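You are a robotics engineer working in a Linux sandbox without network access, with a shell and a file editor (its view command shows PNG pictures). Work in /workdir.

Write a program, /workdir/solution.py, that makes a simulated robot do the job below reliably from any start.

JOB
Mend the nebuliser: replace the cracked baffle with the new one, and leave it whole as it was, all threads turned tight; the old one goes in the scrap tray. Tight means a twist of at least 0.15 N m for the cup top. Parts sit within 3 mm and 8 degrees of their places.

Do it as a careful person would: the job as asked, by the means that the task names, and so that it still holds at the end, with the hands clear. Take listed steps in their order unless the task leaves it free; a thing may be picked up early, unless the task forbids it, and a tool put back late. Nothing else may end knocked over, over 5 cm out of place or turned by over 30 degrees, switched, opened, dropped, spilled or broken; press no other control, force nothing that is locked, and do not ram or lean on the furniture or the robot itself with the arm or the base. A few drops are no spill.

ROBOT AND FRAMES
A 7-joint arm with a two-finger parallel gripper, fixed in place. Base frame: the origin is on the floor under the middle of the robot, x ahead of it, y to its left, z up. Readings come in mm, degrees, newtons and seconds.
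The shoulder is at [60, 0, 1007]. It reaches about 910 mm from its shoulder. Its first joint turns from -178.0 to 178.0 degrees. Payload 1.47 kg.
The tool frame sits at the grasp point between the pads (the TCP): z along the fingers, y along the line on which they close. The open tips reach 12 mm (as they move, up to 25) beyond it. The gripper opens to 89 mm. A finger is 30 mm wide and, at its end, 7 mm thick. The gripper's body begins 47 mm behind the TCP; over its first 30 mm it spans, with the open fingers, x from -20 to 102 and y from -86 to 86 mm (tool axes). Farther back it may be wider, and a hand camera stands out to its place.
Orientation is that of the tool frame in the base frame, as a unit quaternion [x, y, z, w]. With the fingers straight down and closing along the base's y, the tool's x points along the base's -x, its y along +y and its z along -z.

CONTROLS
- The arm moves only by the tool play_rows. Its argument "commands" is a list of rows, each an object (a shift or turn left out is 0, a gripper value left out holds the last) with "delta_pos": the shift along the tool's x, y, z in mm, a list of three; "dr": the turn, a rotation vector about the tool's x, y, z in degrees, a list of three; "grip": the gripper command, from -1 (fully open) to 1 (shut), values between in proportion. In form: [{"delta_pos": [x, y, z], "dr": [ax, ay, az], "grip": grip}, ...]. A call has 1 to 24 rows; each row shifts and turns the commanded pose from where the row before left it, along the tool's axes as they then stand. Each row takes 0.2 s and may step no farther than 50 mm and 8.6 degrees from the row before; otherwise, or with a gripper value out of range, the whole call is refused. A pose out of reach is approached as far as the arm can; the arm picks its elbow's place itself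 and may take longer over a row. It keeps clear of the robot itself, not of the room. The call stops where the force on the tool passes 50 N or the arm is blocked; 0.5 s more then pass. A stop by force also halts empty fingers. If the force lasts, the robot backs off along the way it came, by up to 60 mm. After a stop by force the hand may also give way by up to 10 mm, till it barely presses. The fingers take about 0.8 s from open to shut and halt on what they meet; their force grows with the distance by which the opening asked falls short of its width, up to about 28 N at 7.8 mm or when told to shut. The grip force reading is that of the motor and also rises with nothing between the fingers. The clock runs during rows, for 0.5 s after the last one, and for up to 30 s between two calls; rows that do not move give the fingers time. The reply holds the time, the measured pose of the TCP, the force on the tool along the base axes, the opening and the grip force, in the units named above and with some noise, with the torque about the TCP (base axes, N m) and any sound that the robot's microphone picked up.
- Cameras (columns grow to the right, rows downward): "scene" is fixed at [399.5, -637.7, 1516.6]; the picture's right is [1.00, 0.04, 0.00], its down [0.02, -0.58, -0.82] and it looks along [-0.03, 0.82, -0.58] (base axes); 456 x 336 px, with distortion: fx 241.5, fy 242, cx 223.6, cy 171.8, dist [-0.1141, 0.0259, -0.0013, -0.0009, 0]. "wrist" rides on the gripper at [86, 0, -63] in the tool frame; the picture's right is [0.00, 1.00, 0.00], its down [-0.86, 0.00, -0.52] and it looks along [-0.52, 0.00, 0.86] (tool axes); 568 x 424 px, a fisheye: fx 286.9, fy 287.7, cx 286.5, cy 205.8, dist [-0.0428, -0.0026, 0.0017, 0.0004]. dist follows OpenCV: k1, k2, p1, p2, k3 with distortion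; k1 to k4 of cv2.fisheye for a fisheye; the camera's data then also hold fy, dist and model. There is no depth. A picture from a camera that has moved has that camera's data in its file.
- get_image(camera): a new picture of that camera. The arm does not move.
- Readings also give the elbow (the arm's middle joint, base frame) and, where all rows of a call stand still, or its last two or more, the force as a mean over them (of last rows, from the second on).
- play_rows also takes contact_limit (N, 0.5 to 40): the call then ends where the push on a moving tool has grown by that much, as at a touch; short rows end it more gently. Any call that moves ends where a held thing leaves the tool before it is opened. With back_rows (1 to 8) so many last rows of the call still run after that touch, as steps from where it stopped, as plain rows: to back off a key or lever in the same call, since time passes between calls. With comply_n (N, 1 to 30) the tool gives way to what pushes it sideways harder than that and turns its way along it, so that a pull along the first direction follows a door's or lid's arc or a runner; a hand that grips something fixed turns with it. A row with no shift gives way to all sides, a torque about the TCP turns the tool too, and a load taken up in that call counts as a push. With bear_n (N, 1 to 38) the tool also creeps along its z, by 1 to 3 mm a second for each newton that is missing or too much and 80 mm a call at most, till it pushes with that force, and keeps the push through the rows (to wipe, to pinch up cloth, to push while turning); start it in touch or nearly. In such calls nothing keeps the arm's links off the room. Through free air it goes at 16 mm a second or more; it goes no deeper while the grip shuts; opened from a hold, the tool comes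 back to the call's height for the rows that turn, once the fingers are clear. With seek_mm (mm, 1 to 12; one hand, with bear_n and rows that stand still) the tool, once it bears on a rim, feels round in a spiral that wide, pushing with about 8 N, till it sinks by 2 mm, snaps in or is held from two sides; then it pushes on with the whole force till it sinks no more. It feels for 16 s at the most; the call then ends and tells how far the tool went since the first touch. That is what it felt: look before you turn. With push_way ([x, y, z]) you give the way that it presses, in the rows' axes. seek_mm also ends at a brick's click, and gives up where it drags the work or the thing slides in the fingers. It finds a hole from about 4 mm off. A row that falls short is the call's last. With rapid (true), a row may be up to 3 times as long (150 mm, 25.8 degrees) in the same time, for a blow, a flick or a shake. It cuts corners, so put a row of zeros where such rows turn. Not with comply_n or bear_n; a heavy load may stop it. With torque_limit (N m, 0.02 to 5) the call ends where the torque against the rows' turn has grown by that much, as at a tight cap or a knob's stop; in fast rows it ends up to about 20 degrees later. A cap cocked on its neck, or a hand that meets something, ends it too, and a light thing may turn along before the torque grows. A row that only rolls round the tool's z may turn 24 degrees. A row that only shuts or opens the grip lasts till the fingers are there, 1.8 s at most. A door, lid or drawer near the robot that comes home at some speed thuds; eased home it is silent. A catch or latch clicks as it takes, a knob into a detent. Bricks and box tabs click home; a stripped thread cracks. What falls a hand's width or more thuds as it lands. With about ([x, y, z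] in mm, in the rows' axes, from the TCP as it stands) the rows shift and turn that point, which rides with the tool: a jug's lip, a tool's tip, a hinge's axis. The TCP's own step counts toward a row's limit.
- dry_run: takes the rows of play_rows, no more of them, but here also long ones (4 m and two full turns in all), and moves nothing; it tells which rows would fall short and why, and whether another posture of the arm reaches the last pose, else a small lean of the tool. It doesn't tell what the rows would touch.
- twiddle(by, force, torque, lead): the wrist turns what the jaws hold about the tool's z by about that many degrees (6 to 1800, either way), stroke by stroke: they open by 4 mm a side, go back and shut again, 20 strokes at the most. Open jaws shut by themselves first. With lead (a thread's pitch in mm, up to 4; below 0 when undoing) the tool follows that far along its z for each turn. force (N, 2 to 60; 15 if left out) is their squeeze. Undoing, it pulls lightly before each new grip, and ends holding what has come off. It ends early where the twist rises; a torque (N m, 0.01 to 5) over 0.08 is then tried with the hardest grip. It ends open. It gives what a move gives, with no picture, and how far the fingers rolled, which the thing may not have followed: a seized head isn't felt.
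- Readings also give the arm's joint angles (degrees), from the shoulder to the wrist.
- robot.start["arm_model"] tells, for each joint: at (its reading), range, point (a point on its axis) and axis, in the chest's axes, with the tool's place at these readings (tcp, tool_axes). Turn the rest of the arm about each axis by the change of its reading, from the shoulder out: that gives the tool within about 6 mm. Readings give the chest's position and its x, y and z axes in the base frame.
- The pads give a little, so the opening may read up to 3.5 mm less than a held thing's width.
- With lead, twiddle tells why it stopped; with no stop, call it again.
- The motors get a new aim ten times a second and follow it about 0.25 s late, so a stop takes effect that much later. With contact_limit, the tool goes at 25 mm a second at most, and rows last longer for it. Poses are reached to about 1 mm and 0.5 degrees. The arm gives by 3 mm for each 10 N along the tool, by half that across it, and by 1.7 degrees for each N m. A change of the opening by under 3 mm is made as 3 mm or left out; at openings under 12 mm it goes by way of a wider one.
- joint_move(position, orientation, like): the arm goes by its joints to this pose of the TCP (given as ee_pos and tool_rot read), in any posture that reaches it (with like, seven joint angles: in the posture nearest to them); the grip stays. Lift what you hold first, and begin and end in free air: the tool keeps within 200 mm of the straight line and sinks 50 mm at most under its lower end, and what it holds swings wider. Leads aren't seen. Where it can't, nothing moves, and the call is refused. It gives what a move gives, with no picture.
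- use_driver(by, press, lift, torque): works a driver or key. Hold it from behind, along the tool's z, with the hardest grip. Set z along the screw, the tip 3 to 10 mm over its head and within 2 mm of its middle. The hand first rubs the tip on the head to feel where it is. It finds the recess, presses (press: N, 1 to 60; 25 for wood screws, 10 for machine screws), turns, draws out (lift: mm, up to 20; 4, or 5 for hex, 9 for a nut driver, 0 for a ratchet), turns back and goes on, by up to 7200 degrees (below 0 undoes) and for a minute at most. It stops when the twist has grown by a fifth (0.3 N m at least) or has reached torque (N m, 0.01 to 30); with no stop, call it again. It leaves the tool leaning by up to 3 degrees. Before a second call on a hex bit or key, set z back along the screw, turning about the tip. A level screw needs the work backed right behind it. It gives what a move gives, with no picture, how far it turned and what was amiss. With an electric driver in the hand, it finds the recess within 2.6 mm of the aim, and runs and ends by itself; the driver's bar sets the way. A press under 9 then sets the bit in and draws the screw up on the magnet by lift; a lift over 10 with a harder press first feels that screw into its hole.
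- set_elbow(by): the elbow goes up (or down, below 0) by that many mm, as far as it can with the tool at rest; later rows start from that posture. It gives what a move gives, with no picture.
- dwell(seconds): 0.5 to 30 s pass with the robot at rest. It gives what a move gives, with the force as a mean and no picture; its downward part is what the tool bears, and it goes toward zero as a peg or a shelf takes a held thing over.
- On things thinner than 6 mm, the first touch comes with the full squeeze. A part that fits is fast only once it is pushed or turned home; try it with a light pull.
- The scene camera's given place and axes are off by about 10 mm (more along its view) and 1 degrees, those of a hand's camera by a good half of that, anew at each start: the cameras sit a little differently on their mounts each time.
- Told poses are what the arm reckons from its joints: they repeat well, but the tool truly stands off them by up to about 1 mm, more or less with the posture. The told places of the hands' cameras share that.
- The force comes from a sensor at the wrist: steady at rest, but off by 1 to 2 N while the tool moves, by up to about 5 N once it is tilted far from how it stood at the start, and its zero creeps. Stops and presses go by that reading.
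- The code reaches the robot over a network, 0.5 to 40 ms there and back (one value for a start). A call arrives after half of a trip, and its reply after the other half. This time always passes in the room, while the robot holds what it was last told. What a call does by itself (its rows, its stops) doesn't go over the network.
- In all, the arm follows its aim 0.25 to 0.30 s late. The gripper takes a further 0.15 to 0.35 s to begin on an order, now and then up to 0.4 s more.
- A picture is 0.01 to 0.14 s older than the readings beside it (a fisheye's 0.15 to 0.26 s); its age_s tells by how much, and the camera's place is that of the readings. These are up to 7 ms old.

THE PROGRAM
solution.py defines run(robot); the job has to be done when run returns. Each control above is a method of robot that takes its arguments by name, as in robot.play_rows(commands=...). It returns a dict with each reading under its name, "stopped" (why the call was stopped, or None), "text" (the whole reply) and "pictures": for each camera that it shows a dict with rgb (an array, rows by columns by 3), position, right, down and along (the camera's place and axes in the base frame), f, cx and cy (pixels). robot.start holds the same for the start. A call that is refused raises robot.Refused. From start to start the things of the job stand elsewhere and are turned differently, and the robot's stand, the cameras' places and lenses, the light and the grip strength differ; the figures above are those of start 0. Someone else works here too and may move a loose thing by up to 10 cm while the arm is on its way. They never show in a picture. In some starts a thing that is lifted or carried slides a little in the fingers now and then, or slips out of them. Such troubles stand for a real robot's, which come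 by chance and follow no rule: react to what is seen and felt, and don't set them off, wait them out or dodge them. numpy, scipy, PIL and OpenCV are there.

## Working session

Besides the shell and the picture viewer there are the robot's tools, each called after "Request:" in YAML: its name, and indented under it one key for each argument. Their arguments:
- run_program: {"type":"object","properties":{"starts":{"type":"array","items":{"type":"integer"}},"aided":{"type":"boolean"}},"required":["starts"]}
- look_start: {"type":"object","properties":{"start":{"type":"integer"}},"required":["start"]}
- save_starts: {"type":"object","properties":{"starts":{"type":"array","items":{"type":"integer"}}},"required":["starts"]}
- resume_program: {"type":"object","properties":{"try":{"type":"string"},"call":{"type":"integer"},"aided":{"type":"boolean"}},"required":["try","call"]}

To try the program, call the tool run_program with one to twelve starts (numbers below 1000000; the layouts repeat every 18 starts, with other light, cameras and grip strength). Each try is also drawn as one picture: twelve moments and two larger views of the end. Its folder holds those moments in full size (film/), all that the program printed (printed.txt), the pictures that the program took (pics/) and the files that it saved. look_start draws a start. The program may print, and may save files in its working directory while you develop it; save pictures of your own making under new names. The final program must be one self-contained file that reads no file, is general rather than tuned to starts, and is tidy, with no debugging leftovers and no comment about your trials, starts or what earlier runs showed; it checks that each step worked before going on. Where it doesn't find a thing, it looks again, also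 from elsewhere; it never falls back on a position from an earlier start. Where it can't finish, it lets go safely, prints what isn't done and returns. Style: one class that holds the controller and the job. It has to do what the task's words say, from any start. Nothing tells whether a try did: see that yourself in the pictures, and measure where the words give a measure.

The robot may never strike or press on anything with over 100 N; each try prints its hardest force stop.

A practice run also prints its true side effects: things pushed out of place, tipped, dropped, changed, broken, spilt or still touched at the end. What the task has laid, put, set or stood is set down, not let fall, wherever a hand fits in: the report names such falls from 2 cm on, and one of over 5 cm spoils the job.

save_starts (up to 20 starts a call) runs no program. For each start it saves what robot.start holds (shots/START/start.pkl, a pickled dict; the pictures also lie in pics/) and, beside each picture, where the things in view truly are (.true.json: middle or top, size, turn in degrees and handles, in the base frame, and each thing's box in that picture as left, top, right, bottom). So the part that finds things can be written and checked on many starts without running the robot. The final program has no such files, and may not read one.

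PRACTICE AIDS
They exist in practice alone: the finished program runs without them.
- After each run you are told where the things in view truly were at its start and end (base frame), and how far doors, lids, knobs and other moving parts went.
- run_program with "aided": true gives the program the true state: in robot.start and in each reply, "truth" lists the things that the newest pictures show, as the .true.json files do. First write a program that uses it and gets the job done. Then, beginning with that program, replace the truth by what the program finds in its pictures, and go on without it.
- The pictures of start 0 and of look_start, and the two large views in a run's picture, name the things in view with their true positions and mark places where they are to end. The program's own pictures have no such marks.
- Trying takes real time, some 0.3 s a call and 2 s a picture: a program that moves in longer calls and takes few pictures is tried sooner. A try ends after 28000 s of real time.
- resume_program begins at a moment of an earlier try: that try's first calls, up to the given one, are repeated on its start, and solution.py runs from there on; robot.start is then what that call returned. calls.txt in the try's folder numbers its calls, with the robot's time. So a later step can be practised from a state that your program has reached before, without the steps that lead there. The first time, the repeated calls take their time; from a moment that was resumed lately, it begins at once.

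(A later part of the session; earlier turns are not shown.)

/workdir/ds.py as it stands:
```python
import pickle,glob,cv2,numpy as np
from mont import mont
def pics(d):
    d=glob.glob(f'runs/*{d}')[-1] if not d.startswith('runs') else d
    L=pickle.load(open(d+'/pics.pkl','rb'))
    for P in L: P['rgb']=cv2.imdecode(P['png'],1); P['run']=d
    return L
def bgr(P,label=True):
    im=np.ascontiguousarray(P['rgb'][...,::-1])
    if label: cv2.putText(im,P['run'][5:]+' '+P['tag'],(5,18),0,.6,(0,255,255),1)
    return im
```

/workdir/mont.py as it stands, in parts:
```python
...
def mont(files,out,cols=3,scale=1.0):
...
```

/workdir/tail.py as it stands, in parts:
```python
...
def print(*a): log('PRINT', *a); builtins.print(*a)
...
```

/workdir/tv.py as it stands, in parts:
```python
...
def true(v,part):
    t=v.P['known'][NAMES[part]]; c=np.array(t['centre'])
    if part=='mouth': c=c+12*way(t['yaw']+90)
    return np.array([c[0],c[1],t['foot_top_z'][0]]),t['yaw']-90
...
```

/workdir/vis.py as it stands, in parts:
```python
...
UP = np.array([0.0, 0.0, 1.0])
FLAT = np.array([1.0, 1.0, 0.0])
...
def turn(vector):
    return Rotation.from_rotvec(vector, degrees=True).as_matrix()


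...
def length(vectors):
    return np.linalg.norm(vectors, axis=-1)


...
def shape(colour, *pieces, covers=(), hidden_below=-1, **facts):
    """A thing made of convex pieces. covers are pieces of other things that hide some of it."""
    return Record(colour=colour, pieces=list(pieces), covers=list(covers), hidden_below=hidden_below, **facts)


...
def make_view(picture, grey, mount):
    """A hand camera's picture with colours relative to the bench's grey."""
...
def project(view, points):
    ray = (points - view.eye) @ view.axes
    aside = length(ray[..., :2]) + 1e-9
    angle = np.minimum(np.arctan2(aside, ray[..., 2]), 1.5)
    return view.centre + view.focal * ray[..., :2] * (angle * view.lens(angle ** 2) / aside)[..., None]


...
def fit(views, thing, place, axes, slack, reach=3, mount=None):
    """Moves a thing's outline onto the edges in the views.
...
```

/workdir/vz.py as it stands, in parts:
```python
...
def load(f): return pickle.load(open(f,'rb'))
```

View /workdir/runs/019_start24/film.png

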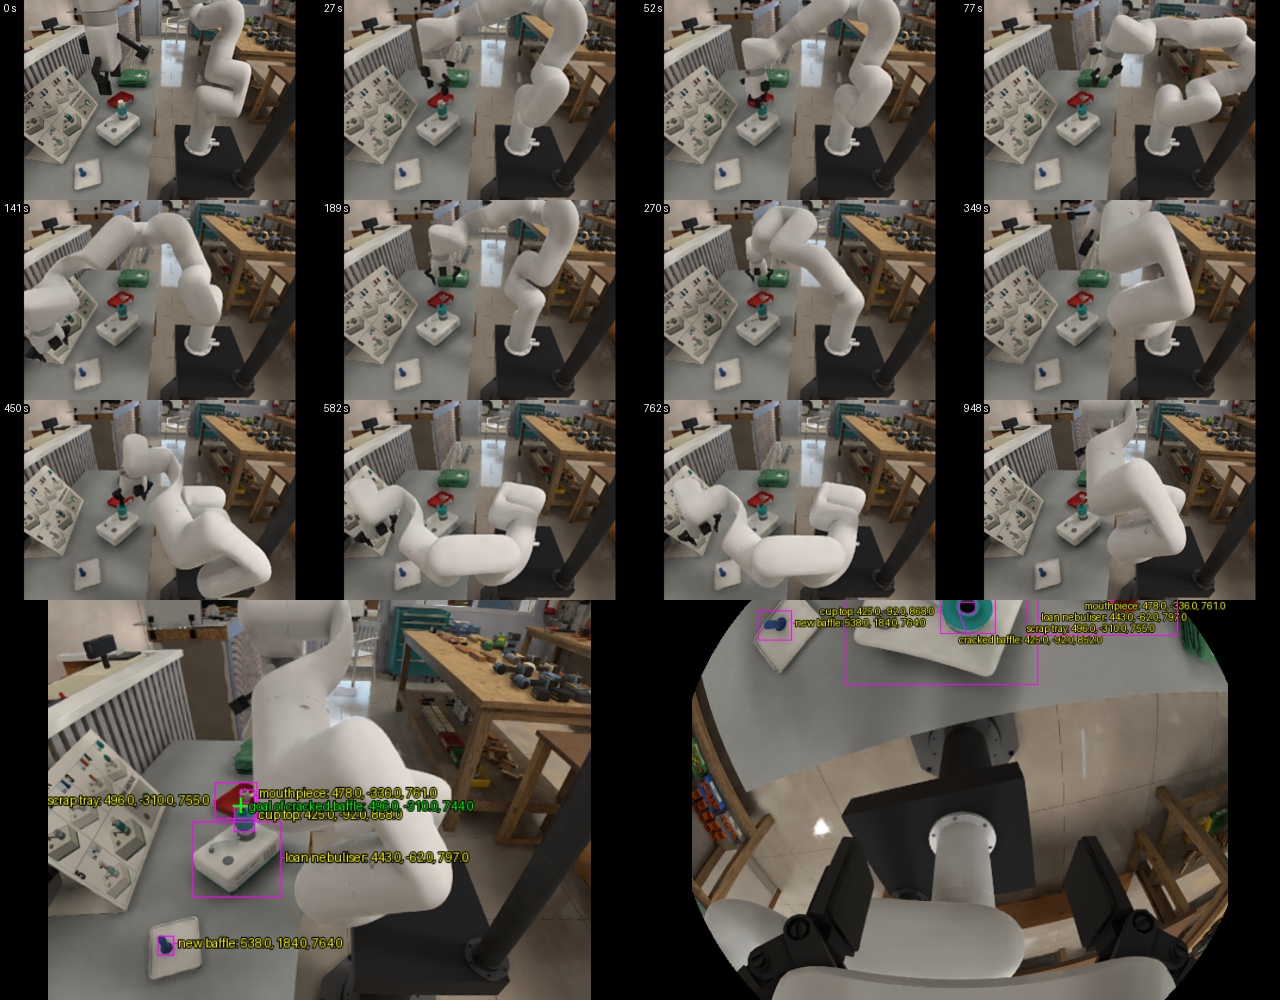

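```bash
cd /workdir && cut -c1-200 runs/019_start29/log.txt | sed -n '53,110p' | grep -v 'out of reach' | head -30; echo; echo == 33;  grep -B12 -A12 'Trouble' runs/019_start33/log.txt | cut -c1-220 | head -60
```

```text
  96   167    < take_hold cup top = None [-4.3  0.4 41.3] 45.1
 102   178    < take_hold cup top = None [-5.8  1.1 41.6] 46.5
 108   188    < take_hold cup top = None [ 4.2  1.1 42.2] 46.5
 114   198    < take_hold cup top = None [-2.1 -2.1 42.7] 46.9
 120   208    < take_hold cup top = None [ 0.2  2.5 44.4] 45.1
 122   209    MOVED cup top [548.0, -29.0, 874.0] [549.0, -24.0, 877.0] 5.0 11
 126   218    < take_hold cup top = None [ 0.9 -0.8 44.6] 45.1
 128   219    MOVED loan nebuliser [558.0, 5.0, 797.0] [534.0, 10.0, 797.0] -69.0 0
 132   228    < take_hold cup top = None [-2.3 -1.2 44.7] 44.8
 132   228  PRINT Trouble: the cup top does not come off.
 133   230  > take_off cup top
 133   230   > park
 133   230    < free_spot . = [[380.   -1.4 739.4],-0.2] 
 133   230    > set_down [380.   -1.4 739.4] -0.2 8.3
 134   230     MOVED cup top [548.0, -23.0, 877.0] [355.0, 79.0, 778.0] -50.0 58
 134   231     # [521.2 -17.6 946.9] 5.6 ['stopped in row 5: the held thing left the tool; the commanded pose is now the measured one']
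 134   231  PRINT Trouble: the cup top left the fingers.
 135   231  MOVED cup top [355.0, 79.0, 778.0] [-106.0, -243.0, 23.0] -20.0 90
 135   234  # [521.6 -17.5 996.1] 0.0 ['heard: thud, thud']
 135   234  > take_off cup top
 135   234   > pick cup top
 138   238    < spot cup top = None at [523.3 -16.7 902.2] m=-1.00 err [722.2 188.5 901.9] tilt 90/9 last 0.15
 138   238    > seek cup top
 143   245     < guesses cup top [view,view] = [] 
 147   249     < guesses cup top [view,view] = [] 
 151   251     < guesses cup top [view,view] = [] 
 155   254     < guesses cup top [view,view] = [] 
 159   260     < guesses cup top [view,view] = [] 
 159   260  PRINT Trouble: the cup top is not to be found.
 159   260  > take_off cup top

== 33
 233   358   < screw_tight = None [-0.03, -0.01, 0.01, 0.01, 0.02, 0.02, 0.01, 0.03, 0.03, 0.02, 0.07, 0.13, 0.15, 0.16, 0.19, 0.19, 0.22, 0.24, 0.23, 0.22, 0.25, 0.25, 0.26, 0.27, 0.26, 0.26, 0.26, 0.27, 0.26, 0.59]
 239   367   < check_seated cup top = None at [529.4 -83.3 844.5] m=0.95err [-0.6  0.7 -0.5] tilt 0/0
 239   367  > put_on mouthpiece
 239   367   > pick mouthpiece
 242   371    < spot mouthpiece = 0.3 at [ 430.7 -220.   739.6] m=0.99 err [-0.5  0.1  0.4] tilt 0/0 yaw -1 last 0.99
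 244   372    < spot mouthpiece = None at [ 430.7 -220.   739.6] m=0.99 err [ 50.5 -67.9   0.4] tilt 0/0 yaw 5 last 0.28
 247   374    < spot mouthpiece = None at [ 430.7 -220.   739.6] m=0.99 err [ 50.5 -67.9   0.4] tilt 0/0 yaw 5 last 0.24
 247   374    > seek mouthpiece
 252   381     < guesses mouthpiece [view,view] = [[ 674.  -128.2  739.6],[878.   45.8 739.6],[572.   -5.2 809.6]] 
 256   406     < examine mouthpiece [ 674.  -128.2  739.6] = False 0.51 err [ 50.5 -67.9   0.4] tilt 0/0 yaw 5
 257   406      MOVED nebuliser leaflet [770.0, -141.0, 873.0] [800.0, -133.0, 873.0] -98.0 0
 257   412      # [809.2  99.3 864.4] 88.7 ['stopped in row 15: the force on the tool passed its limit at 61 N (the readings are from after the stop); the commanded pose is now the measured one']
 258   413  PRINT Trouble: the arm was stopped on its way.
 259   416  > put_on mouthpiece
 259   416   > pick mouthpiece
 262   422    < spot mouthpiece = None at [ 430.7 -220.   739.6] m=0.99 err [ 50.5 -67.9   0.4] tilt 0/0 yaw 5 last 0.16
 262   422    > seek mouthpiece
 267   428     < guesses mouthpiece [view,view] = [[ 707.  -107.2  739.6],[794.   90.8 739.6],[725.   24.8 739.6]] 
 271   454     < examine mouthpiece [ 707.  -107.2  739.6] = False 0.42 err [ 50.5 -67.9   0.4] tilt 0/0 yaw 5
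 274   461      MOVED nebuliser leaflet [800.0, -133.0, 873.0] [811.0, -132.0, 873.0] -101.0 0
 275   465     < examine mouthpiece [794.   90.8 739.6] = False 0.37 err [ 50.5 -67.9   0.4] tilt 0/0 yaw 5
 279   475     < guesses mouthpiece [view,view] = [[467.  -38.2 809.6],[749.   33.8 739.6],[749.   36.8 739.6]] 
 283   504     < examine mouthpiece [467.  -38.2 809.6] = False 0.35 err [ 50.5 -67.9   0.4] tilt 0/0 yaw 5
 287   514     < examine mouthpiece [749.   33.8 739.6] = False 0.35 err [ 50.5 -67.9   0.4] tilt 0/0 yaw 5
 291   524     < guesses mouthpiece [view,view] = [[ 362.  -134.2  739.6],[ 452.  -149.2  809.6],[ 542.  -455.2  739.6]] 
```

```bash
cd /workdir && grep -A100 '> put_on mouthpiece' runs/019_start32/log.txt | cut -c1-170 | grep -v 'tap .* = 15[01]' | head -60;  grep -A30 '> put_on mouthpiece' runs/019_start32/log.txt | cut -c1-170 | grep 'tap' | head -20
```

```text
 234   357  > put_on mouthpiece
 234   357   > pick mouthpiece
 237   361    < spot mouthpiece = 0.4 at [371.2 -59.3 738.8] m=0.98 err [-0.4 -0.1 -0.4] tilt 0/0 yaw 0 last 0.98
 239   363    < spot mouthpiece = 0.6 at [370.7 -59.5 738.8] m=0.97 err [-1.  -0.3 -0.4] tilt 0/0 yaw 0 last 0.97
 244   369    < take_hold mouthpiece = None [ 0.4 -0.  28.3] 26.9
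 245   371   > insert -9.6
 247   374     < follow_grip view = None [ 0.4 -0.  28. ] m=0.93 err [-0.9  0.6 -1. ] tilt 0/0 yaw -2
 247   374    < aim_at_cup -9.6 = None cup [528.6 -58.3 738.8] front 170.9 err [-1.2  1.2 -1.2] 0.9
 315   447    > park
 315   447     < free_spot . = [[360.6 -57.9 738.8],-10.9] 
 315   447     > set_down [360.6 -57.9 738.8] -10.9 -0.5
 317   450      < follow_grip view = None [ 0.4 -0.  27.8] m=0.92 err [-1.1  0.3 -0.6] tilt 1/0 yaw -0
 321   459     < set_down [360.6 -57.9 738.8] -10.9 -0.5 = True 
 322   459     < spot mouthpiece = 0.3 at [372.1 -59.4 738.8] m=0.91 err [-0.6 -0.2 -0.4] tilt 0/0 yaw 0 last 0.91
 322   459  PRINT Trouble: the mouthpiece does not go in.
 323   461  > put_on mouthpiece
 323   461   > pick mouthpiece
 326   464    < spot mouthpiece = 0.3 at [372.2 -59.7 738.8] m=0.98 err [-0.5 -0.5 -0.4] tilt 0/0 yaw 0 last 0.98
 328   465    < spot mouthpiece = 0.4 at [371.8 -59.6 738.8] m=0.96 err [-0.9 -0.4 -0.4] tilt 0/0 yaw 0 last 0.96
 333   471    < take_hold mouthpiece = None [ 0.8  0.1 29.4] 26.9
 334   473   > insert -9.5
 336   476     < follow_grip view = None [ 0.8  0.  28.9] m=0.97 err [-0.5  0.  -1.3] tilt 1/1 yaw -2
 336   476    < aim_at_cup -9.5 = None cup [528.6 -58.4 738.8] front 170.9 err [-1.1  1.  -1.2] 0.9
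 404   548    > park
 404   548     < free_spot . = [[360.6 -57.9 738.8],-10.9] 
 404   548     > set_down [360.6 -57.9 738.8] -10.9 -0.7
 406   552      < follow_grip view = None [ 0.8  0.  28.8] m=0.94 err [-1.   0.6 -1.2] tilt 1/1 yaw 0
 410   559     < set_down [360.6 -57.9 738.8] -10.9 -0.7 = True 
 411   559     < spot mouthpiece = 0.1 at [370.5 -59.7 738.8] m=0.90 err [-1.2  0.3 -0.4] tilt 0/0 yaw 0 last 0.90
 411   559  PRINT Trouble: the mouthpiece does not go in.
 412   562  > put_on mouthpiece
 412   562   > pick mouthpiece
 415   565    < spot mouthpiece = 0.1 at [370.4 -59.6 738.8] m=0.99 err [-1.3  0.3 -0.4] tilt 0/0 yaw 0 last 0.99
 417   566    < spot mouthpiece = 0.3 at [370.2 -59.4 738.8] m=0.99 err [-1.4  0.6 -0.4] tilt 0/0 yaw 0 last 0.99
 419   570    < take_hold mouthpiece = None [-0.4 -0.  29.1] 26.9
 420   573   > insert -9.5
 422   576     < follow_grip view = None [-0.4 -0.  29.3] m=0.94 err [-0.5  0.6 -1.5] tilt 0/0 yaw -1
 422   576    < aim_at_cup -9.5 = None cup [528.6 -58.4 738.8] front 170.9 err [-1.1  1.  -1.2] 0.9
 431   586    < tap [ 0. -0.  0.] 135 = 148.2 [ -0.5   0.2 148.2] [0.0, 0.2, 0.8]
 431   586   < insert -9.5 = 150.0 
 431   586   > push_on 150.0
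 432   589    bear 10 [528.2 -58.4 911. ] [-0.7, -0.4, 9.4]
 436   595    < spout_heading view = 0.3 
 440   603    bear 16 [532.2 -59.2 940.1] [-2.4, 0.5, 14.2]
 441   605    # [532.3 -59.3 936. ] 0.0 ['heard: snap']
 441   605    bear 20 [532.3 -59.3 936. ] [0.8, 0.9, 14.2]
 447   614   < check_seated mouthpiece = None at [528.6 -58.3 877.1] m=0.92err [-0.1 -0.5 -1.1] tilt 0/0 yaw -1
 449   617   < spout_heading view = 0.1 
 449   617  > withdraw
 450   619  PRINT The nebuliser is mended.
 450   619  END [('loan nebuliser', [536.0, -24.0, 797.0], -100.0, 0), ('cup top', [529.0, -58.0, 868.0], 20.0, 0), ('mouthpiece', [517.0, -56.0, 898.0], -98.0, 0)]
 250   379    < tap [0.5 3.2 0. ] 139 = 150.6 [  0.5   3.4 150.6] [-0.3, 0.3, 0.8]
 252   381    < tap [ 0. -0.  0.] 135 = 150.0 [  0.3  -0.1 150. ] [-0.3, 0.3, 0.4]
 256   385    < tap [ 1.2 -0.2  0. ] 135 = 150.7 [  1.7  -0.1 150.7] [-0.1, 0.4, 1.0]
 259   388    < tap [0.8 0.9 0. ] 135 = 150.4 [  0.6   1.1 150.4] [0.1, 0.1, 0.9]
 264   393    < tap [-0.4  1.1  0. ] 135 = 150.7 [ -0.5   1.  150.7] [-0.4, 0.0, 0.7]
 269   398    < tap [-1.2  0.2  0. ] 135 = 150.4 [ -1.5  -0.3 150.4] [-0.4, 0.0, 1.1]
 274   403    < tap [-0.8 -0.9  0. ] 135 = 150.5 [ -1.6  -0.8 150.5] [-0.3, 0.3, 1.0]
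 276   405    < tap [ 0.4 -1.1  0. ] 135 = 150.4 [  1.1  -1.3 150.4] [-0.1, 0.3, 0.9]
 281   410    < tap [ 2.3 -0.3  0. ] 135 = 150.3 [  2.1  -0.2 150.3] [-0.1, -0.1, 0.9]
 283   412    < tap [2.1 0.9 0. ] 135 = 150.5 [  2.6   0.7 150.5] [-0.1, 0.1, 0.8]
 285   415    < tap [1.3 1.9 0. ] 135 = 150.5 [  1.5   1.7 150.5] [0.0, 0.7, 1.2]
 287   418    < tap [0.  2.3 0. ] 135 = 150.5 [ -0.3   2.2 150.5] [0.1, 0.3, 0.7]
 292   422    < tap [-1.2  1.9  0. ] 135 = 150.3 [ -1.3   2.  150.3] [-0.2, 0.1, 0.9]
 294   425    < tap [-2.1  1.   0. ] 135 = 150.4 [ -1.6   0.6 150.4] [-0.1, 0.4, 0.9]
 299   430    < tap [-2.3 -0.3  0. ] 135 = 150.5 [ -3.   -0.8 150.5] [-0.1, 0.0, 0.9]
 304   434    < tap [-1.8 -1.5  0. ] 135 = 150.4 [ -2.6  -2.2 150.4] [-0.3, 0.0, 1.0]
 309   439    < tap [-0.7 -2.2  0. ] 135 = 150.5 [ -0.5  -3.1 150.5] [-0.1, -0.1, 0.8]
 312   442    < tap [ 0.6 -2.2  0. ] 135 = 150.6 [  0.9  -2.3 150.6] [-0.2, 0.1, 0.9]
 314   445    < tap [ 1.7 -1.5  0. ] 135 = 150.2 [  2.2  -1.8 150.2] [-0.4, 0.1, 0.7]
 341   482    < tap [0.5 3.2 0. ] 139 = 150.7 [  0.6   3.2 150.7] [-0.1, 0.0, 0.9]
```

```bash
cd /workdir && ls shots | head -30 && python3 - <<'E'
import json,glob
seen={}
for s in range(18):
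    T={}
    for f in glob.glob(f'shots/{s}/pics/*.true.json'):
        d=json.load(open(f))
        L=d if isinstance(d,list) else d.get('things',d)
        for x in L: T[x['name']]=x
    for k,x in T.items():
        if k not in seen: seen[k]=1; print('   ',{a:b for a,b in x.items() if a in('name','size','centre')})
    print(s,[(k[:10],[int(v) for v in x.get('centre',[0,0,0])[:2]]) for k,x in T.items() if k not in('cup top','mouthpiece','new baffle')])
E
cat mont.py
```

```text
0
1
10
11
12
13
14
15
16
17
2
3
4
5
6
7
8
9
    {'name': 'loan nebuliser', 'centre': [608.0, -31.0, 797.0], 'size': [180.0, 130.0, 114.0]}
    {'name': 'new baffle', 'centre': [686.0, 165.0, 764.0], 'size': [24.0, 24.0, 40.0]}
    {'name': 'cup top', 'centre': [619.0, -65.0, 868.0], 'size': [45.0, 45.0, 46.0]}
    {'name': 'mouthpiece', 'centre': [607.0, -68.0, 898.0], 'size': [27.0, 51.0, 39.0]}
    {'name': 'scrap tray inside', 'size': [124.0, 94.0]}
0 [('loan nebul', [608, -31]), ('scrap tray', [0, 0])]
    {'name': 'green t-shirt', 'centre': [547.0, -463.0, 792.0]}
    {'name': 'folded green t-shirt', 'centre': [565.0, -468.0, 750.0], 'size': [189.0, 229.0, 21.0]}
    {'name': 'scrap tray', 'centre': [621.0, -222.0, 755.0], 'size': [140.0, 110.0, 30.0]}
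1 [('loan nebul', [608, 26]), ('scrap tray', [0, 0]), ('green t-sh', [547, -463]), ('folded gre', [565, -468]), ('scrap tray', [621, -222])]
    {'name': 'white spares tray', 'centre': [485.0, 113.0, 744.0], 'size': [120.0, 100.0, 9.0]}
2 [('loan nebul', [414, -106]), ('scrap tray', [0, 0]), ('white spar', [485, 113])]
3 [('loan nebul', [695, 22]), ('scrap tray', [0, 0])]
4 [('loan nebul', [507, 30]), ('scrap tray', [0, 0])]
5 [('loan nebul', [689, 77]), ('scrap tray', [0, 0])]
6 [('loan nebul', [444, -62]), ('scrap tray', [0, 0]), ('scrap tray', [495, -310]), ('green t-sh', [447, -563]), ('folded gre', [466, -560])]
7 [('loan nebul', [564, -87]), ('scrap tray', [0, 0]), ('white spar', [582, 173])]
8 [('loan nebul', [527, -55]), ('scrap tray', [0, 0])]
9 [('loan nebul', [459, 67]), ('scrap tray', [0, 0]), ('white spar', [538, 333])]
10 [('loan nebul', [600, -74]), ('scrap tray', [0, 0]), ('scrap tray', [599, -285])]
11 [('loan nebul', [558, 8]), ('scrap tray', [0, 0]), ('green t-sh', [447, -463]), ('folded gre', [465, -468]), ('scrap tray', [569, -212])]
12 [('loan nebul', [481, 35]), ('scrap tray', [0, 0]), ('white spar', [492, 287])]
13 [('loan nebul', [492, 59]), ('scrap tray', [0, 0])]
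14 [('loan nebul', [535, -23]), ('scrap tray', [0, 0]), ('scrap tray', [539, -252]), ('green t-sh', [447, -513]), ('folded gre', [466, -510])]
15 [('loan nebul', [539, -50]), ('scrap tray', [0, 0])]
16 [('loan nebul', [614, -132]), ('scrap tray', [0, 0])]
17 [('loan nebul', [660, 51]), ('scrap tray', [0, 0]), ('scrap tray', [609, -222]), ('green t-sh', [547, -463])]
import sys,cv2,numpy as np
def mont(files,out,cols=3,scale=1.0):
    ims=[cv2.imread(f) if isinstance(f,str) else f for f in files]
    h=max(i.shape[0] for i in ims);w=max(i.shape[1] for i in ims)
    rows=(len(ims)+cols-1)//cols
    M=np.zeros((rows*h,cols*w,3),np.uint8)
    for k,i in enumerate(ims):
        M[k//cols*h:k//cols*h+i.shape[0],k%cols*w:k%cols*w+i.shape[1]]=i
    if scale!=1: M=cv2.resize(M,None,fx=scale,fy=scale,interpolation=cv2.INTER_CUBIC if scale>1 else cv2.INTER_AREA)
    cv2.imwrite(out,M)
if __name__=='__main__':
    mont(sys.argv[4:],sys.argv[1],int(sys.argv[2]),float(sys.argv[3]))
```

```bash
cd /workdir && python3 - <<'E'
from ds import *
import glob
ims=[]
for d in sorted(glob.glob('runs/018_*')+glob.glob('runs/019_*'),key=lambda d:int(d.split('start')[1])%18):
    L=pics(d); ims.append(bgr(L[0 if len(ims)%2 else 1]))
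mont(ims,'pics/m.png',cols=5,scale=0.62)
E
```

```text
(no output)
```

View /workdir/pics/m.png

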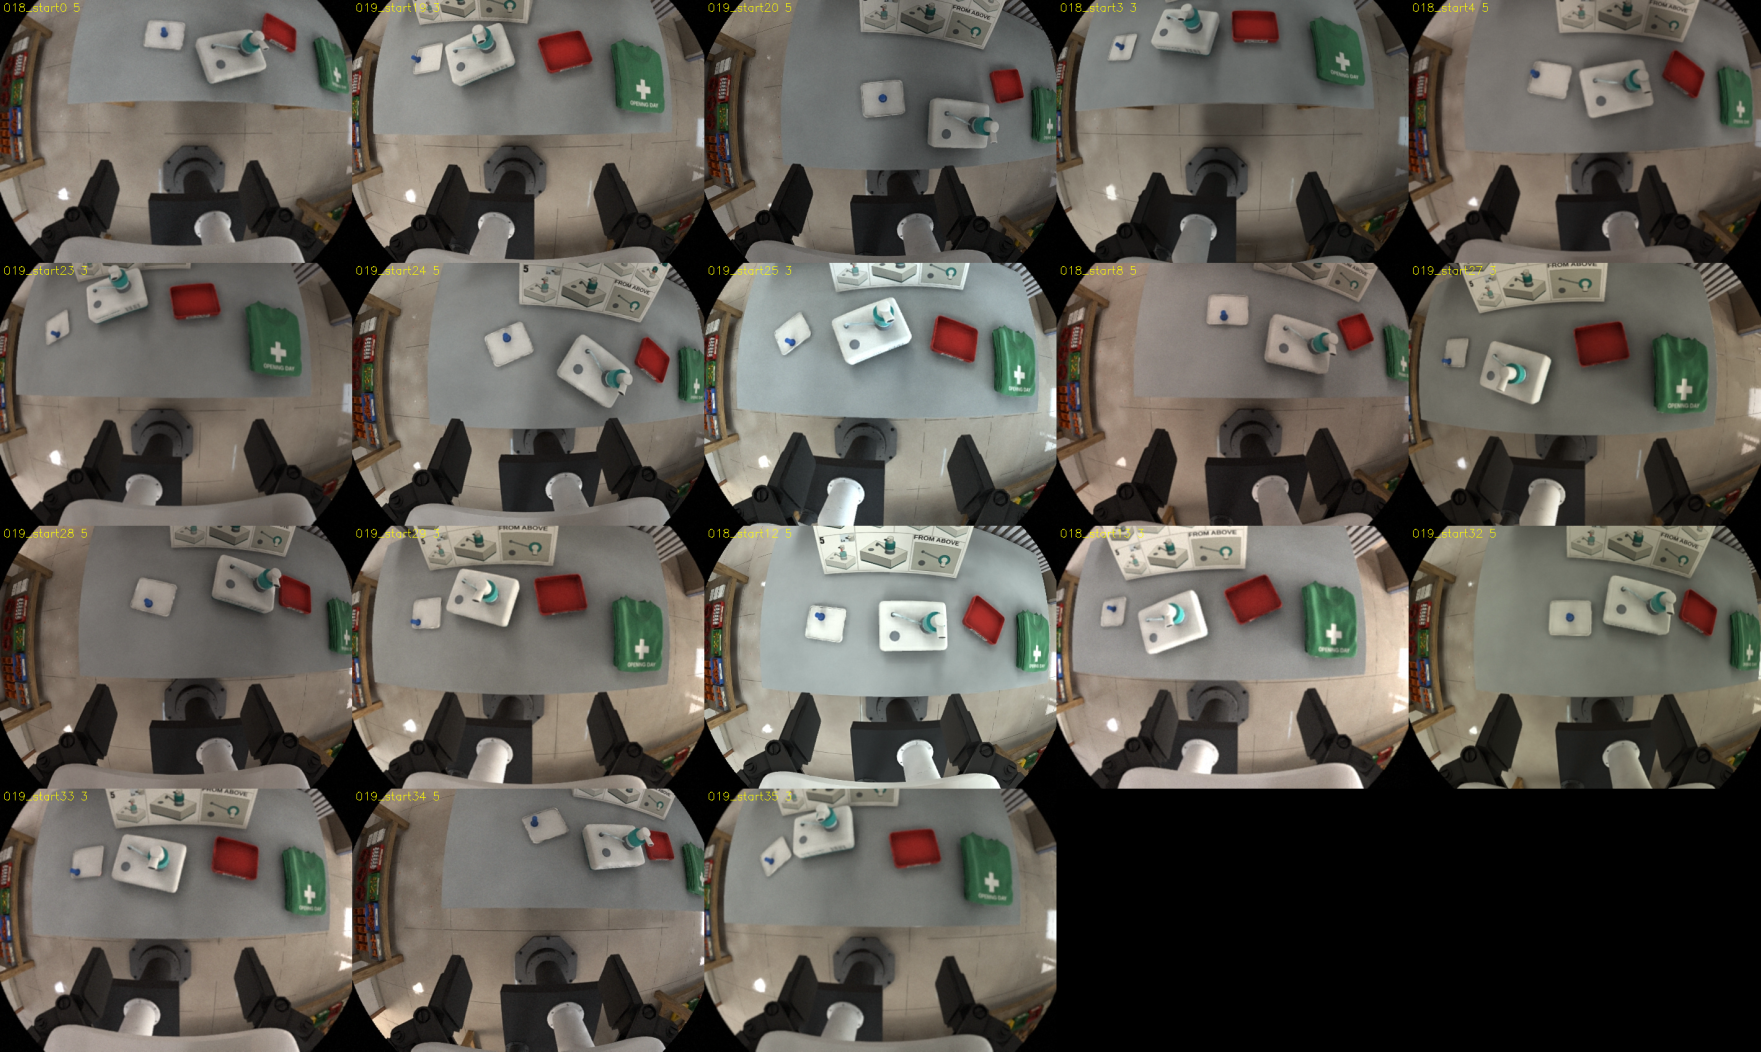

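```bash
cd /workdir && python3 - <<'E'
from ds import *
ims=[]
for r in ('019_start24','019_start33'):
    L=pics(r)
    for b in L[:2]:
        same=[P for P in L[2:] if np.linalg.norm(P['ee']-b['ee'])<5]
        print(r,[(P['tag'],np.round(P['ee']-b['ee'],1)) for P in same])
        P=same[0]
        d=cv2.GaussianBlur(P['rgb'].astype(np.float32),(0,0),1)-cv2.GaussianBlur(b['rgb'].astype(np.float32),(0,0),1)
        ims+=[bgr(P)[:280],np.clip(128+4*d,0,255).astype(np.uint8)[:280,:,::-1]]
mont(ims,'pics/m.png',cols=2,scale=1.2)
E
```

```text
019_start24 [('58', array([ 1.6, -1.2,  1.9])), ('125', array([ 1.4, -1.2,  0.5])), ('190', array([1. , 0.6, 0.9])), ('255', array([ 0.1, -0.2,  2.1]))]
019_start24 [('60', array([0.5, 0.3, 0.8])), ('127', array([-0.5,  0.8,  1.2])), ('192', array([0.2, 0.1, 0.6])), ('257', array([ 0.8,  0. , -0.6]))]
019_start33 [('277', array([ 2.2, -2.8,  0.4]))]
019_start33 [('279', array([ 0.4,  0.1, -2. ]))]
```

View /workdir/pics/m.png

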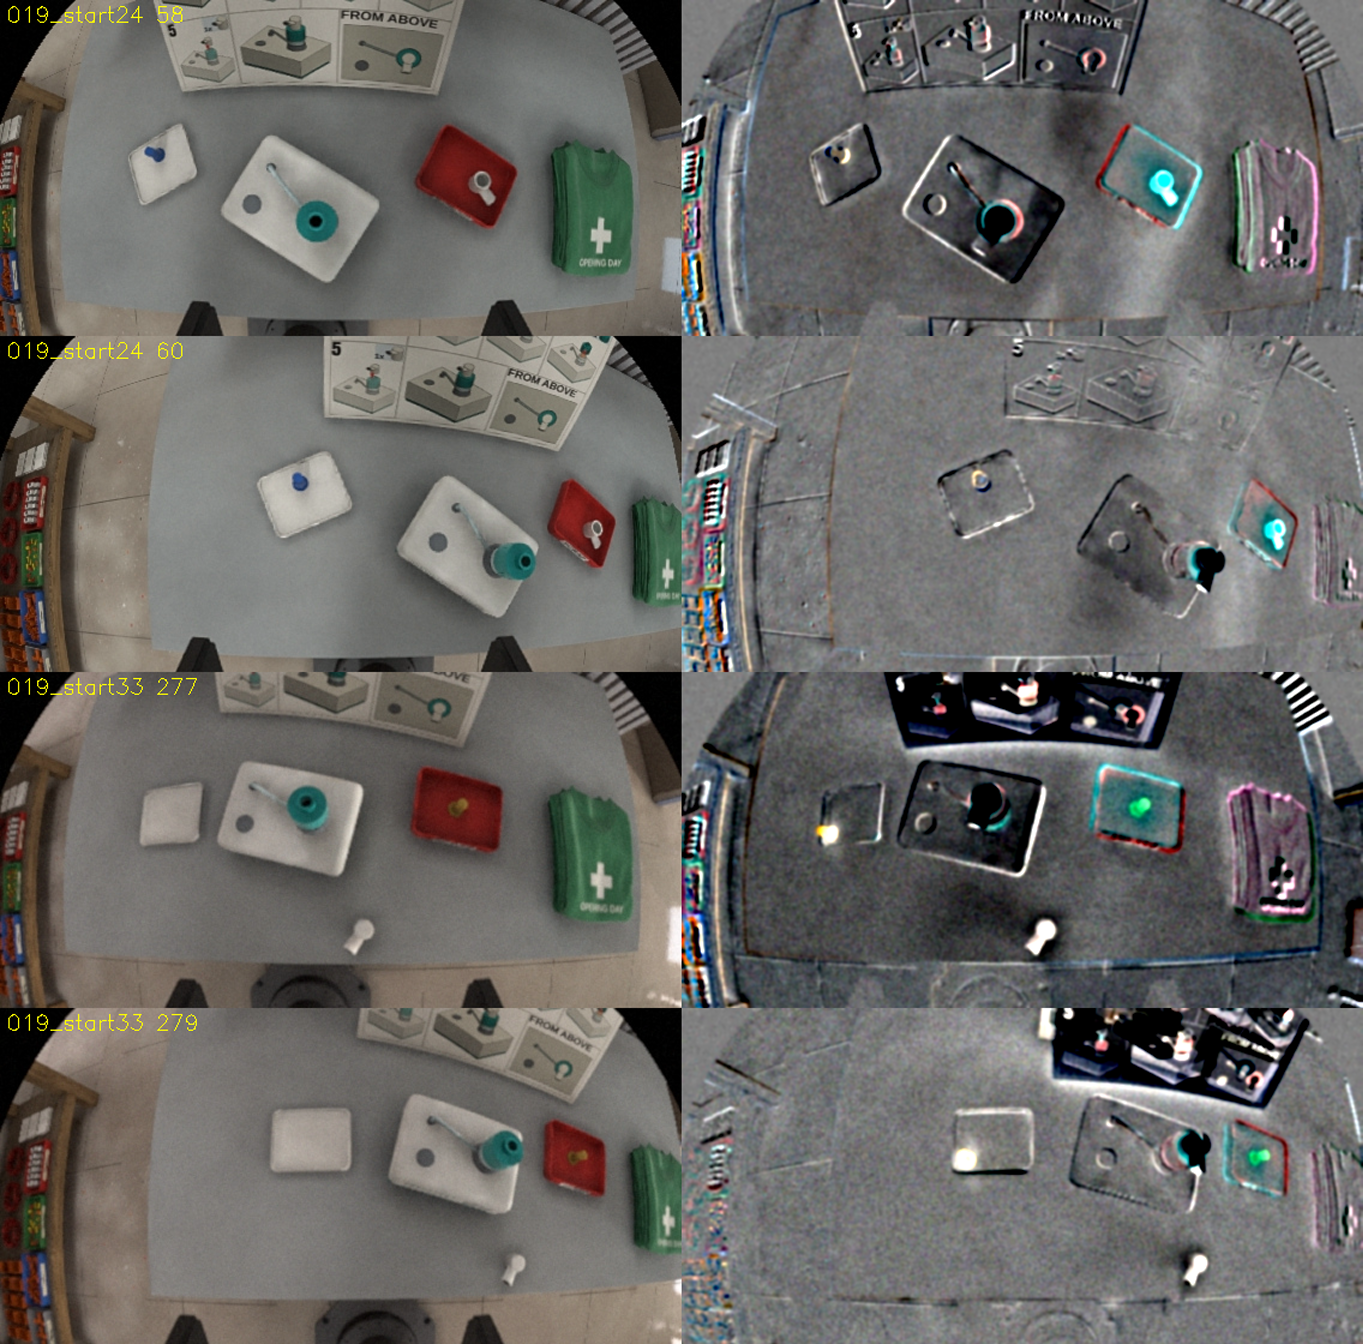

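```bash
cd /workdir && python3 - <<'E'
from ds import *
import pickle
L=pics('018_start8')
T={P['tag']:P for P in L}
print(list(T))
K=L[-1]['known']
for k,v in K.items(): print(k,v.get('centre'),v.get('size'),v.get('yaw'),v.get('tilt'))
S=pickle.load(open('shots/8/start.pkl','rb'))
print([k for k in S]); print(S['arm_model'])
def crop(t,x,y,w=142,h=106): return cv2.resize(bgr(T[t],False)[y-h//2:y+h//2,x-w//2:x+w//2],(568,424),interpolation=cv2.INTER_CUBIC)
import glob
F=sorted(glob.glob('runs/019_start29/film/*'));print(F)
mont([crop('100',286,190),crop('115',286,180),crop('110',286,230),bgr(T['9']),bgr(T['124']),bgr(T['147'])],'pics/m.png',cols=3,scale=1)
E
```

```text
['3', '5', '7', '8', '10', '12', '14', '16', '22', '24', '28', '30', '43', '48', '52', '54', '90', '95', '98', '100', '107', '110', '115', '118', '120', '125', '127', '132', '134', '137', '139', '147', '155', '157', '160', '162', '169', '184', '186', '189', '191', '200', '245', '247', '250', '252', '260', '272', '284', '286', '288']
loan nebuliser [528.0, -55.0, 797.0] [180.0, 130.0, 114.0] -99.0 0
new baffle [523.0, -90.0, 852.0] [24.0, 24.0, 40.0] 109.0 0
cup top [522.0, -90.0, 868.0] [45.0, 45.0, 46.0] -145.0 0
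mouthpiece [510.0, -88.0, 898.0] [27.0, 51.0, 39.0] -98.0 0
scrap tray inside None [124.0, 94.0] -67.0 None
white spares tray [637.0, 144.0, 744.0] [120.0, 100.0, 9.0] -92.0 0
scrap tray [607.0, -301.0, 755.0] [140.0, 110.0, 30.0] -67.0 0
nebuliser leaflet [863.0, -157.0, 873.0] [420.0, 193.0, 265.0] -98.0 0
green t-shirt [547.0, -563.0, 792.0] None None None
folded green t-shirt [565.0, -568.0, 750.0] [189.0, 229.0, 21.0] -91.0 0
spray guard [523.0, -90.0, 853.0] [23.0, 23.0, 37.0] -98.0 0
cracked baffle [610.0, -302.0, 764.0] [24.0, 24.0, 40.0] -119.0 0
['stopped', 'text', 'time', 'ee_pos', 'tool_rot', 'ft_force', 'ft_torque', 'width', 'grip_force', 'joint angles', 'elbow', 'chest position', 'chest axes', 'pictures', 'arm_model']
{'at': [70.91, -38.58, -33.41, 110.97, -20.55, 101.85, -140.83], 'range': [[-175.0, 175.0], [-116.0, 118.0], [-175.0, 175.0], [-3.0, 181.0], [-175.0, 175.0], [-95.0, 178.0], [-175.0, 175.0]], 'point': [[60.0, 0.0, 0.0], [60.0, 0.0, 0.0], [0.2, -172.7, 229.1], [38.8, -149.7, 256.4], [304.0, 31.6, 398.1], [304.0, 31.6, 398.1], [363.0, 79.7, 301.1]], 'axis': [[0.0, 0.0, 1.0], [-0.945, 0.3271, 0.0], [-0.204, -0.5893, 0.7817], [-0.648, 0.6798, 0.3434], [0.7582, 0.6185, 0.2063], [-0.6321, 0.7749, 0.0], [0.0008, 0.0007, -1.0]], 'slides': [False, False, False, False, False, False, False], 'tcp': [363.1, 79.8, 151.3], 'tool_axes': [[-1.0, -0.0005, -0.0008], [-0.0005, 1.0, 0.0007], [0.0008, 0.0007, -1.0]]}
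['runs/019_start29/film/00_0s.png', 'runs/019_start29/film/01_18s.png', 'runs/019_start29/film/02_38s.png', 'runs/019_start29/film/03_56s.png', 'runs/019_start29/film/04_75s.png', 'runs/019_start29/film/05_107s.png', 'runs/019_start29/film/06_138s.png', 'runs/019_start29/film/07_164s.png', 'runs/019_start29/film/08_194s.png', 'runs/019_start29/film/09_231s.png', 'runs/019_start29/film/10_275s.png', 'runs/019_start29/film/11_315s.png']Traceback (most recent call last):
  File "<stdin>", line 13, in <module>
KeyError: '9'
```

View /workdir/pics/m.png

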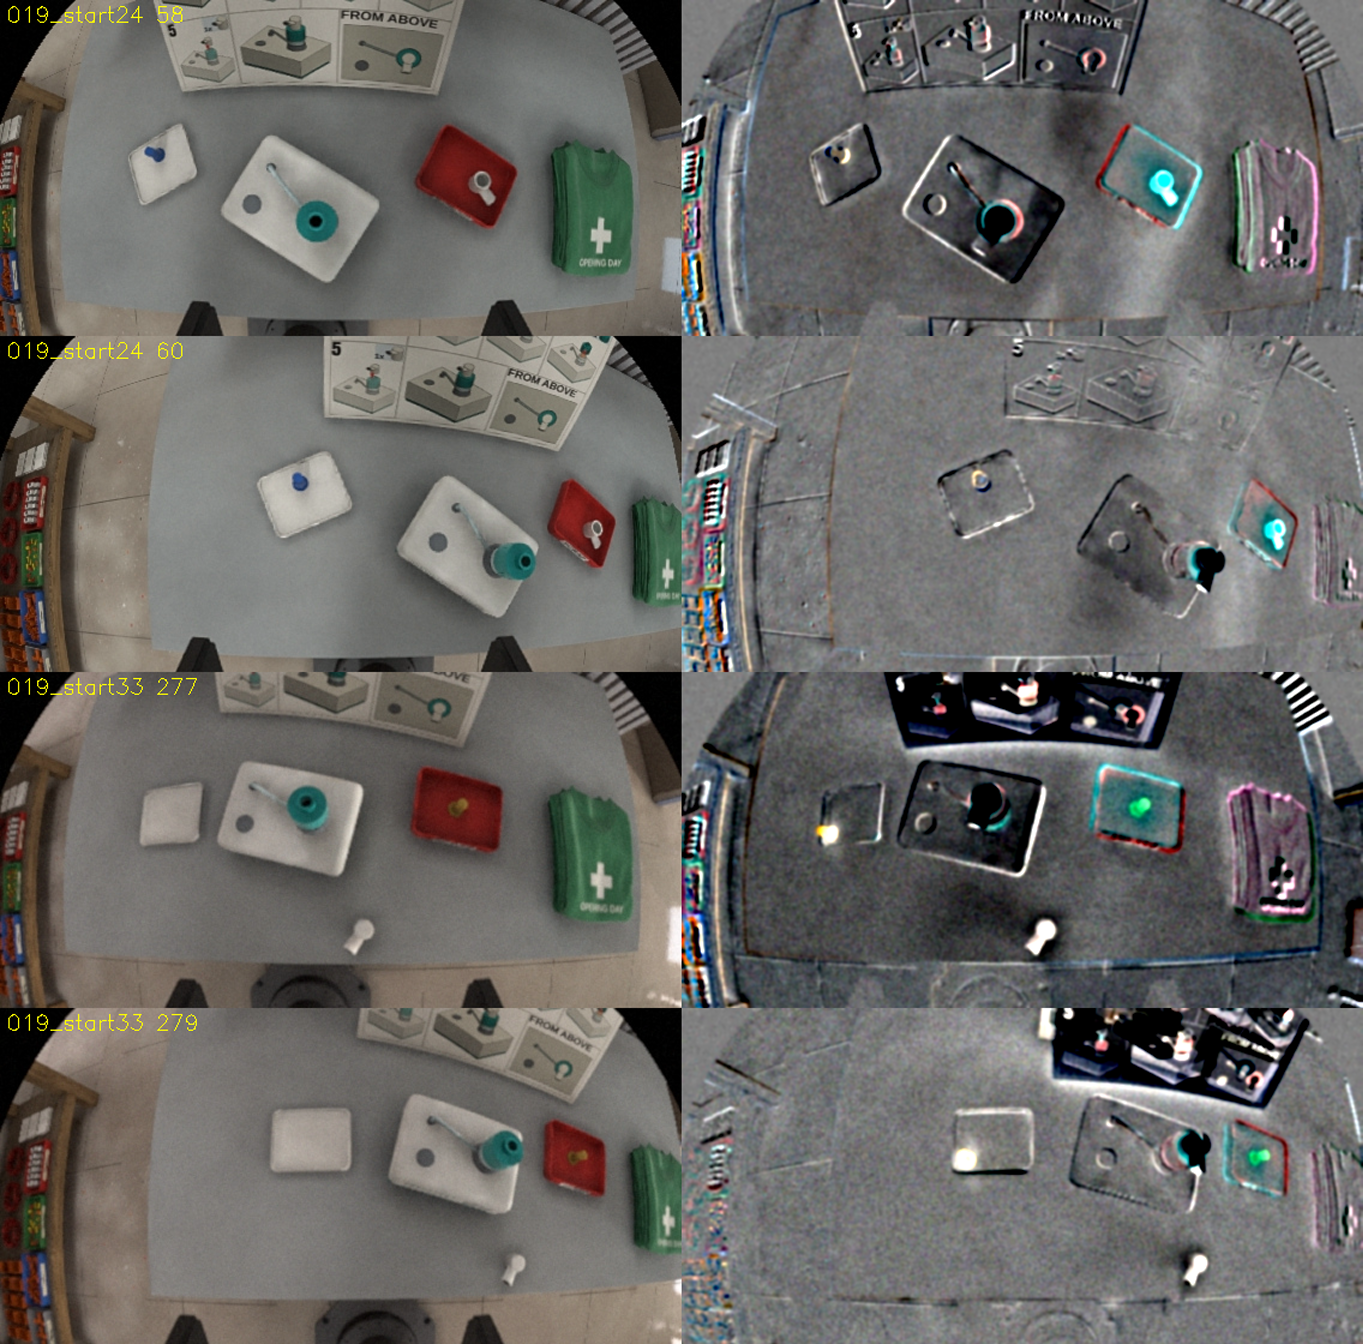

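```bash
cd /workdir && python3 - <<'E'
from ds import *
L=pics('018_start8')
T={P['tag']:P for P in L}
def crop(t,x,y,w=142,h=106): return cv2.resize(bgr(T[t],False)[y-h//2:y+h//2,x-w//2:x+w//2],(568,424),interpolation=cv2.INTER_CUBIC)
mont([crop('100',286,190),crop('115',286,180),crop('110',286,240),bgr(T['10']),bgr(T['147']),cv2.resize(cv2.imread('runs/019_start29/film/05_107s.png'),(568,424))],'pics/m.png',cols=3,scale=0.9)
E
```

```text
(no output)
```

View /workdir/pics/m.png

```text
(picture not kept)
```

```bash
cd /workdir && mkdir -p old && cp vis.py old/vis19.py && cp ctl.py old/ctl19.py && cp tail.py old/tail19.py && cat > t_tray.py <<'E'
from ds import *
exec(open('vis.py').read())
def frame(hx,hy,z,r):
    pts=[(x,s*hy,z) for x in np.arange(-hx+r,hx-r+.1,3) for s in(-1,1)]+[(s*hx,y,z) for y in np.arange(-hy+r,hy-r+.1,3) for s in(-1,1)]
    return np.array(pts)
ims=[]
for r in ('018_start8','018_start12','019_start25'):
    L=pics(r); K=L[-1]['known']['scrap tray']; c=np.array(K['centre'])*FLAT+740*UP; A=turn(UP*K['yaw'])
    near=sorted(L,key=lambda P:length(np.array(P['position'])-c))
    for P in (near[0],near[3]):
        v=make_view(P,P['grey'],P['mount']); im=bgr(P)
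        out=[]
        for g,t in ((0,0),(0,3),(0,6),(1,3),(-1,3)):
            T=shape('red',np.vstack([frame(70+g,55+g,30,8),frame(70-t,55-t,0,8)]))
            f=fit([v],T,c,A,(30,30,0,0,0,10)); out.append((round(f.match,2),np.round(f.place-c,1)[:2].tolist()))
        print(r,P['tag'],out)
        for p in project(v,c+np.vstack([frame(70,55,30,8),frame(70,55,0,8)])@A.T): cv2.circle(im,tuple(int(round(x)) for x in p),0,(0,255,0),1)
        ims.append(im)
mont(ims,'pics/m.png',cols=3,scale=.9)
E
python3 t_tray.py
```

```text
018_start8 191 [(np.float64(0.34), [4.4, 0.2]), (np.float64(0.35), [1.7, -1.0]), (np.float64(0.34), [-1.1, -2.1]), (np.float64(0.31), [2.1, -1.9]), (np.float64(0.35), [1.1, -0.1])]
018_start8 90 [(np.float64(0.36), [4.4, -0.5]), (np.float64(0.37), [1.7, -1.7]), (np.float64(0.35), [-1.1, -2.9]), (np.float64(0.34), [2.1, -2.6]), (np.float64(0.35), [1.3, -0.7])]
018_start12 228 [(np.float64(0.27), [3.3, -0.5]), (np.float64(0.28), [0.7, 0.9]), (np.float64(0.28), [-0.1, 1.3]), (np.float64(0.28), [1.2, 1.7]), (np.float64(0.3), [0.2, 0.1])]
018_start12 226 [(np.float64(0.35), [2.4, -0.1]), (np.float64(0.34), [-0.2, 1.3]), (np.float64(0.34), [-0.3, 1.3]), (np.float64(0.34), [1.0, 1.7]), (np.float64(0.36), [-0.7, 0.3])]
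019_start25 237 [(np.float64(0.31), [1.2, -1.1]), (np.float64(0.26), [-0.0, -0.7]), (np.float64(0.26), [-0.0, -0.7]), (np.float64(0.26), [0.7, -1.8]), (np.float64(0.28), [-0.8, 0.5])]
019_start25 235 [(np.float64(0.32), [0.7, -1.0]), (np.float64(0.31), [-0.1, -0.5]), (np.float64(0.31), [-0.1, -0.5]), (np.float64(0.31), [0.7, -1.7]), (np.float64(0.32), [-0.9, 0.7])]
```

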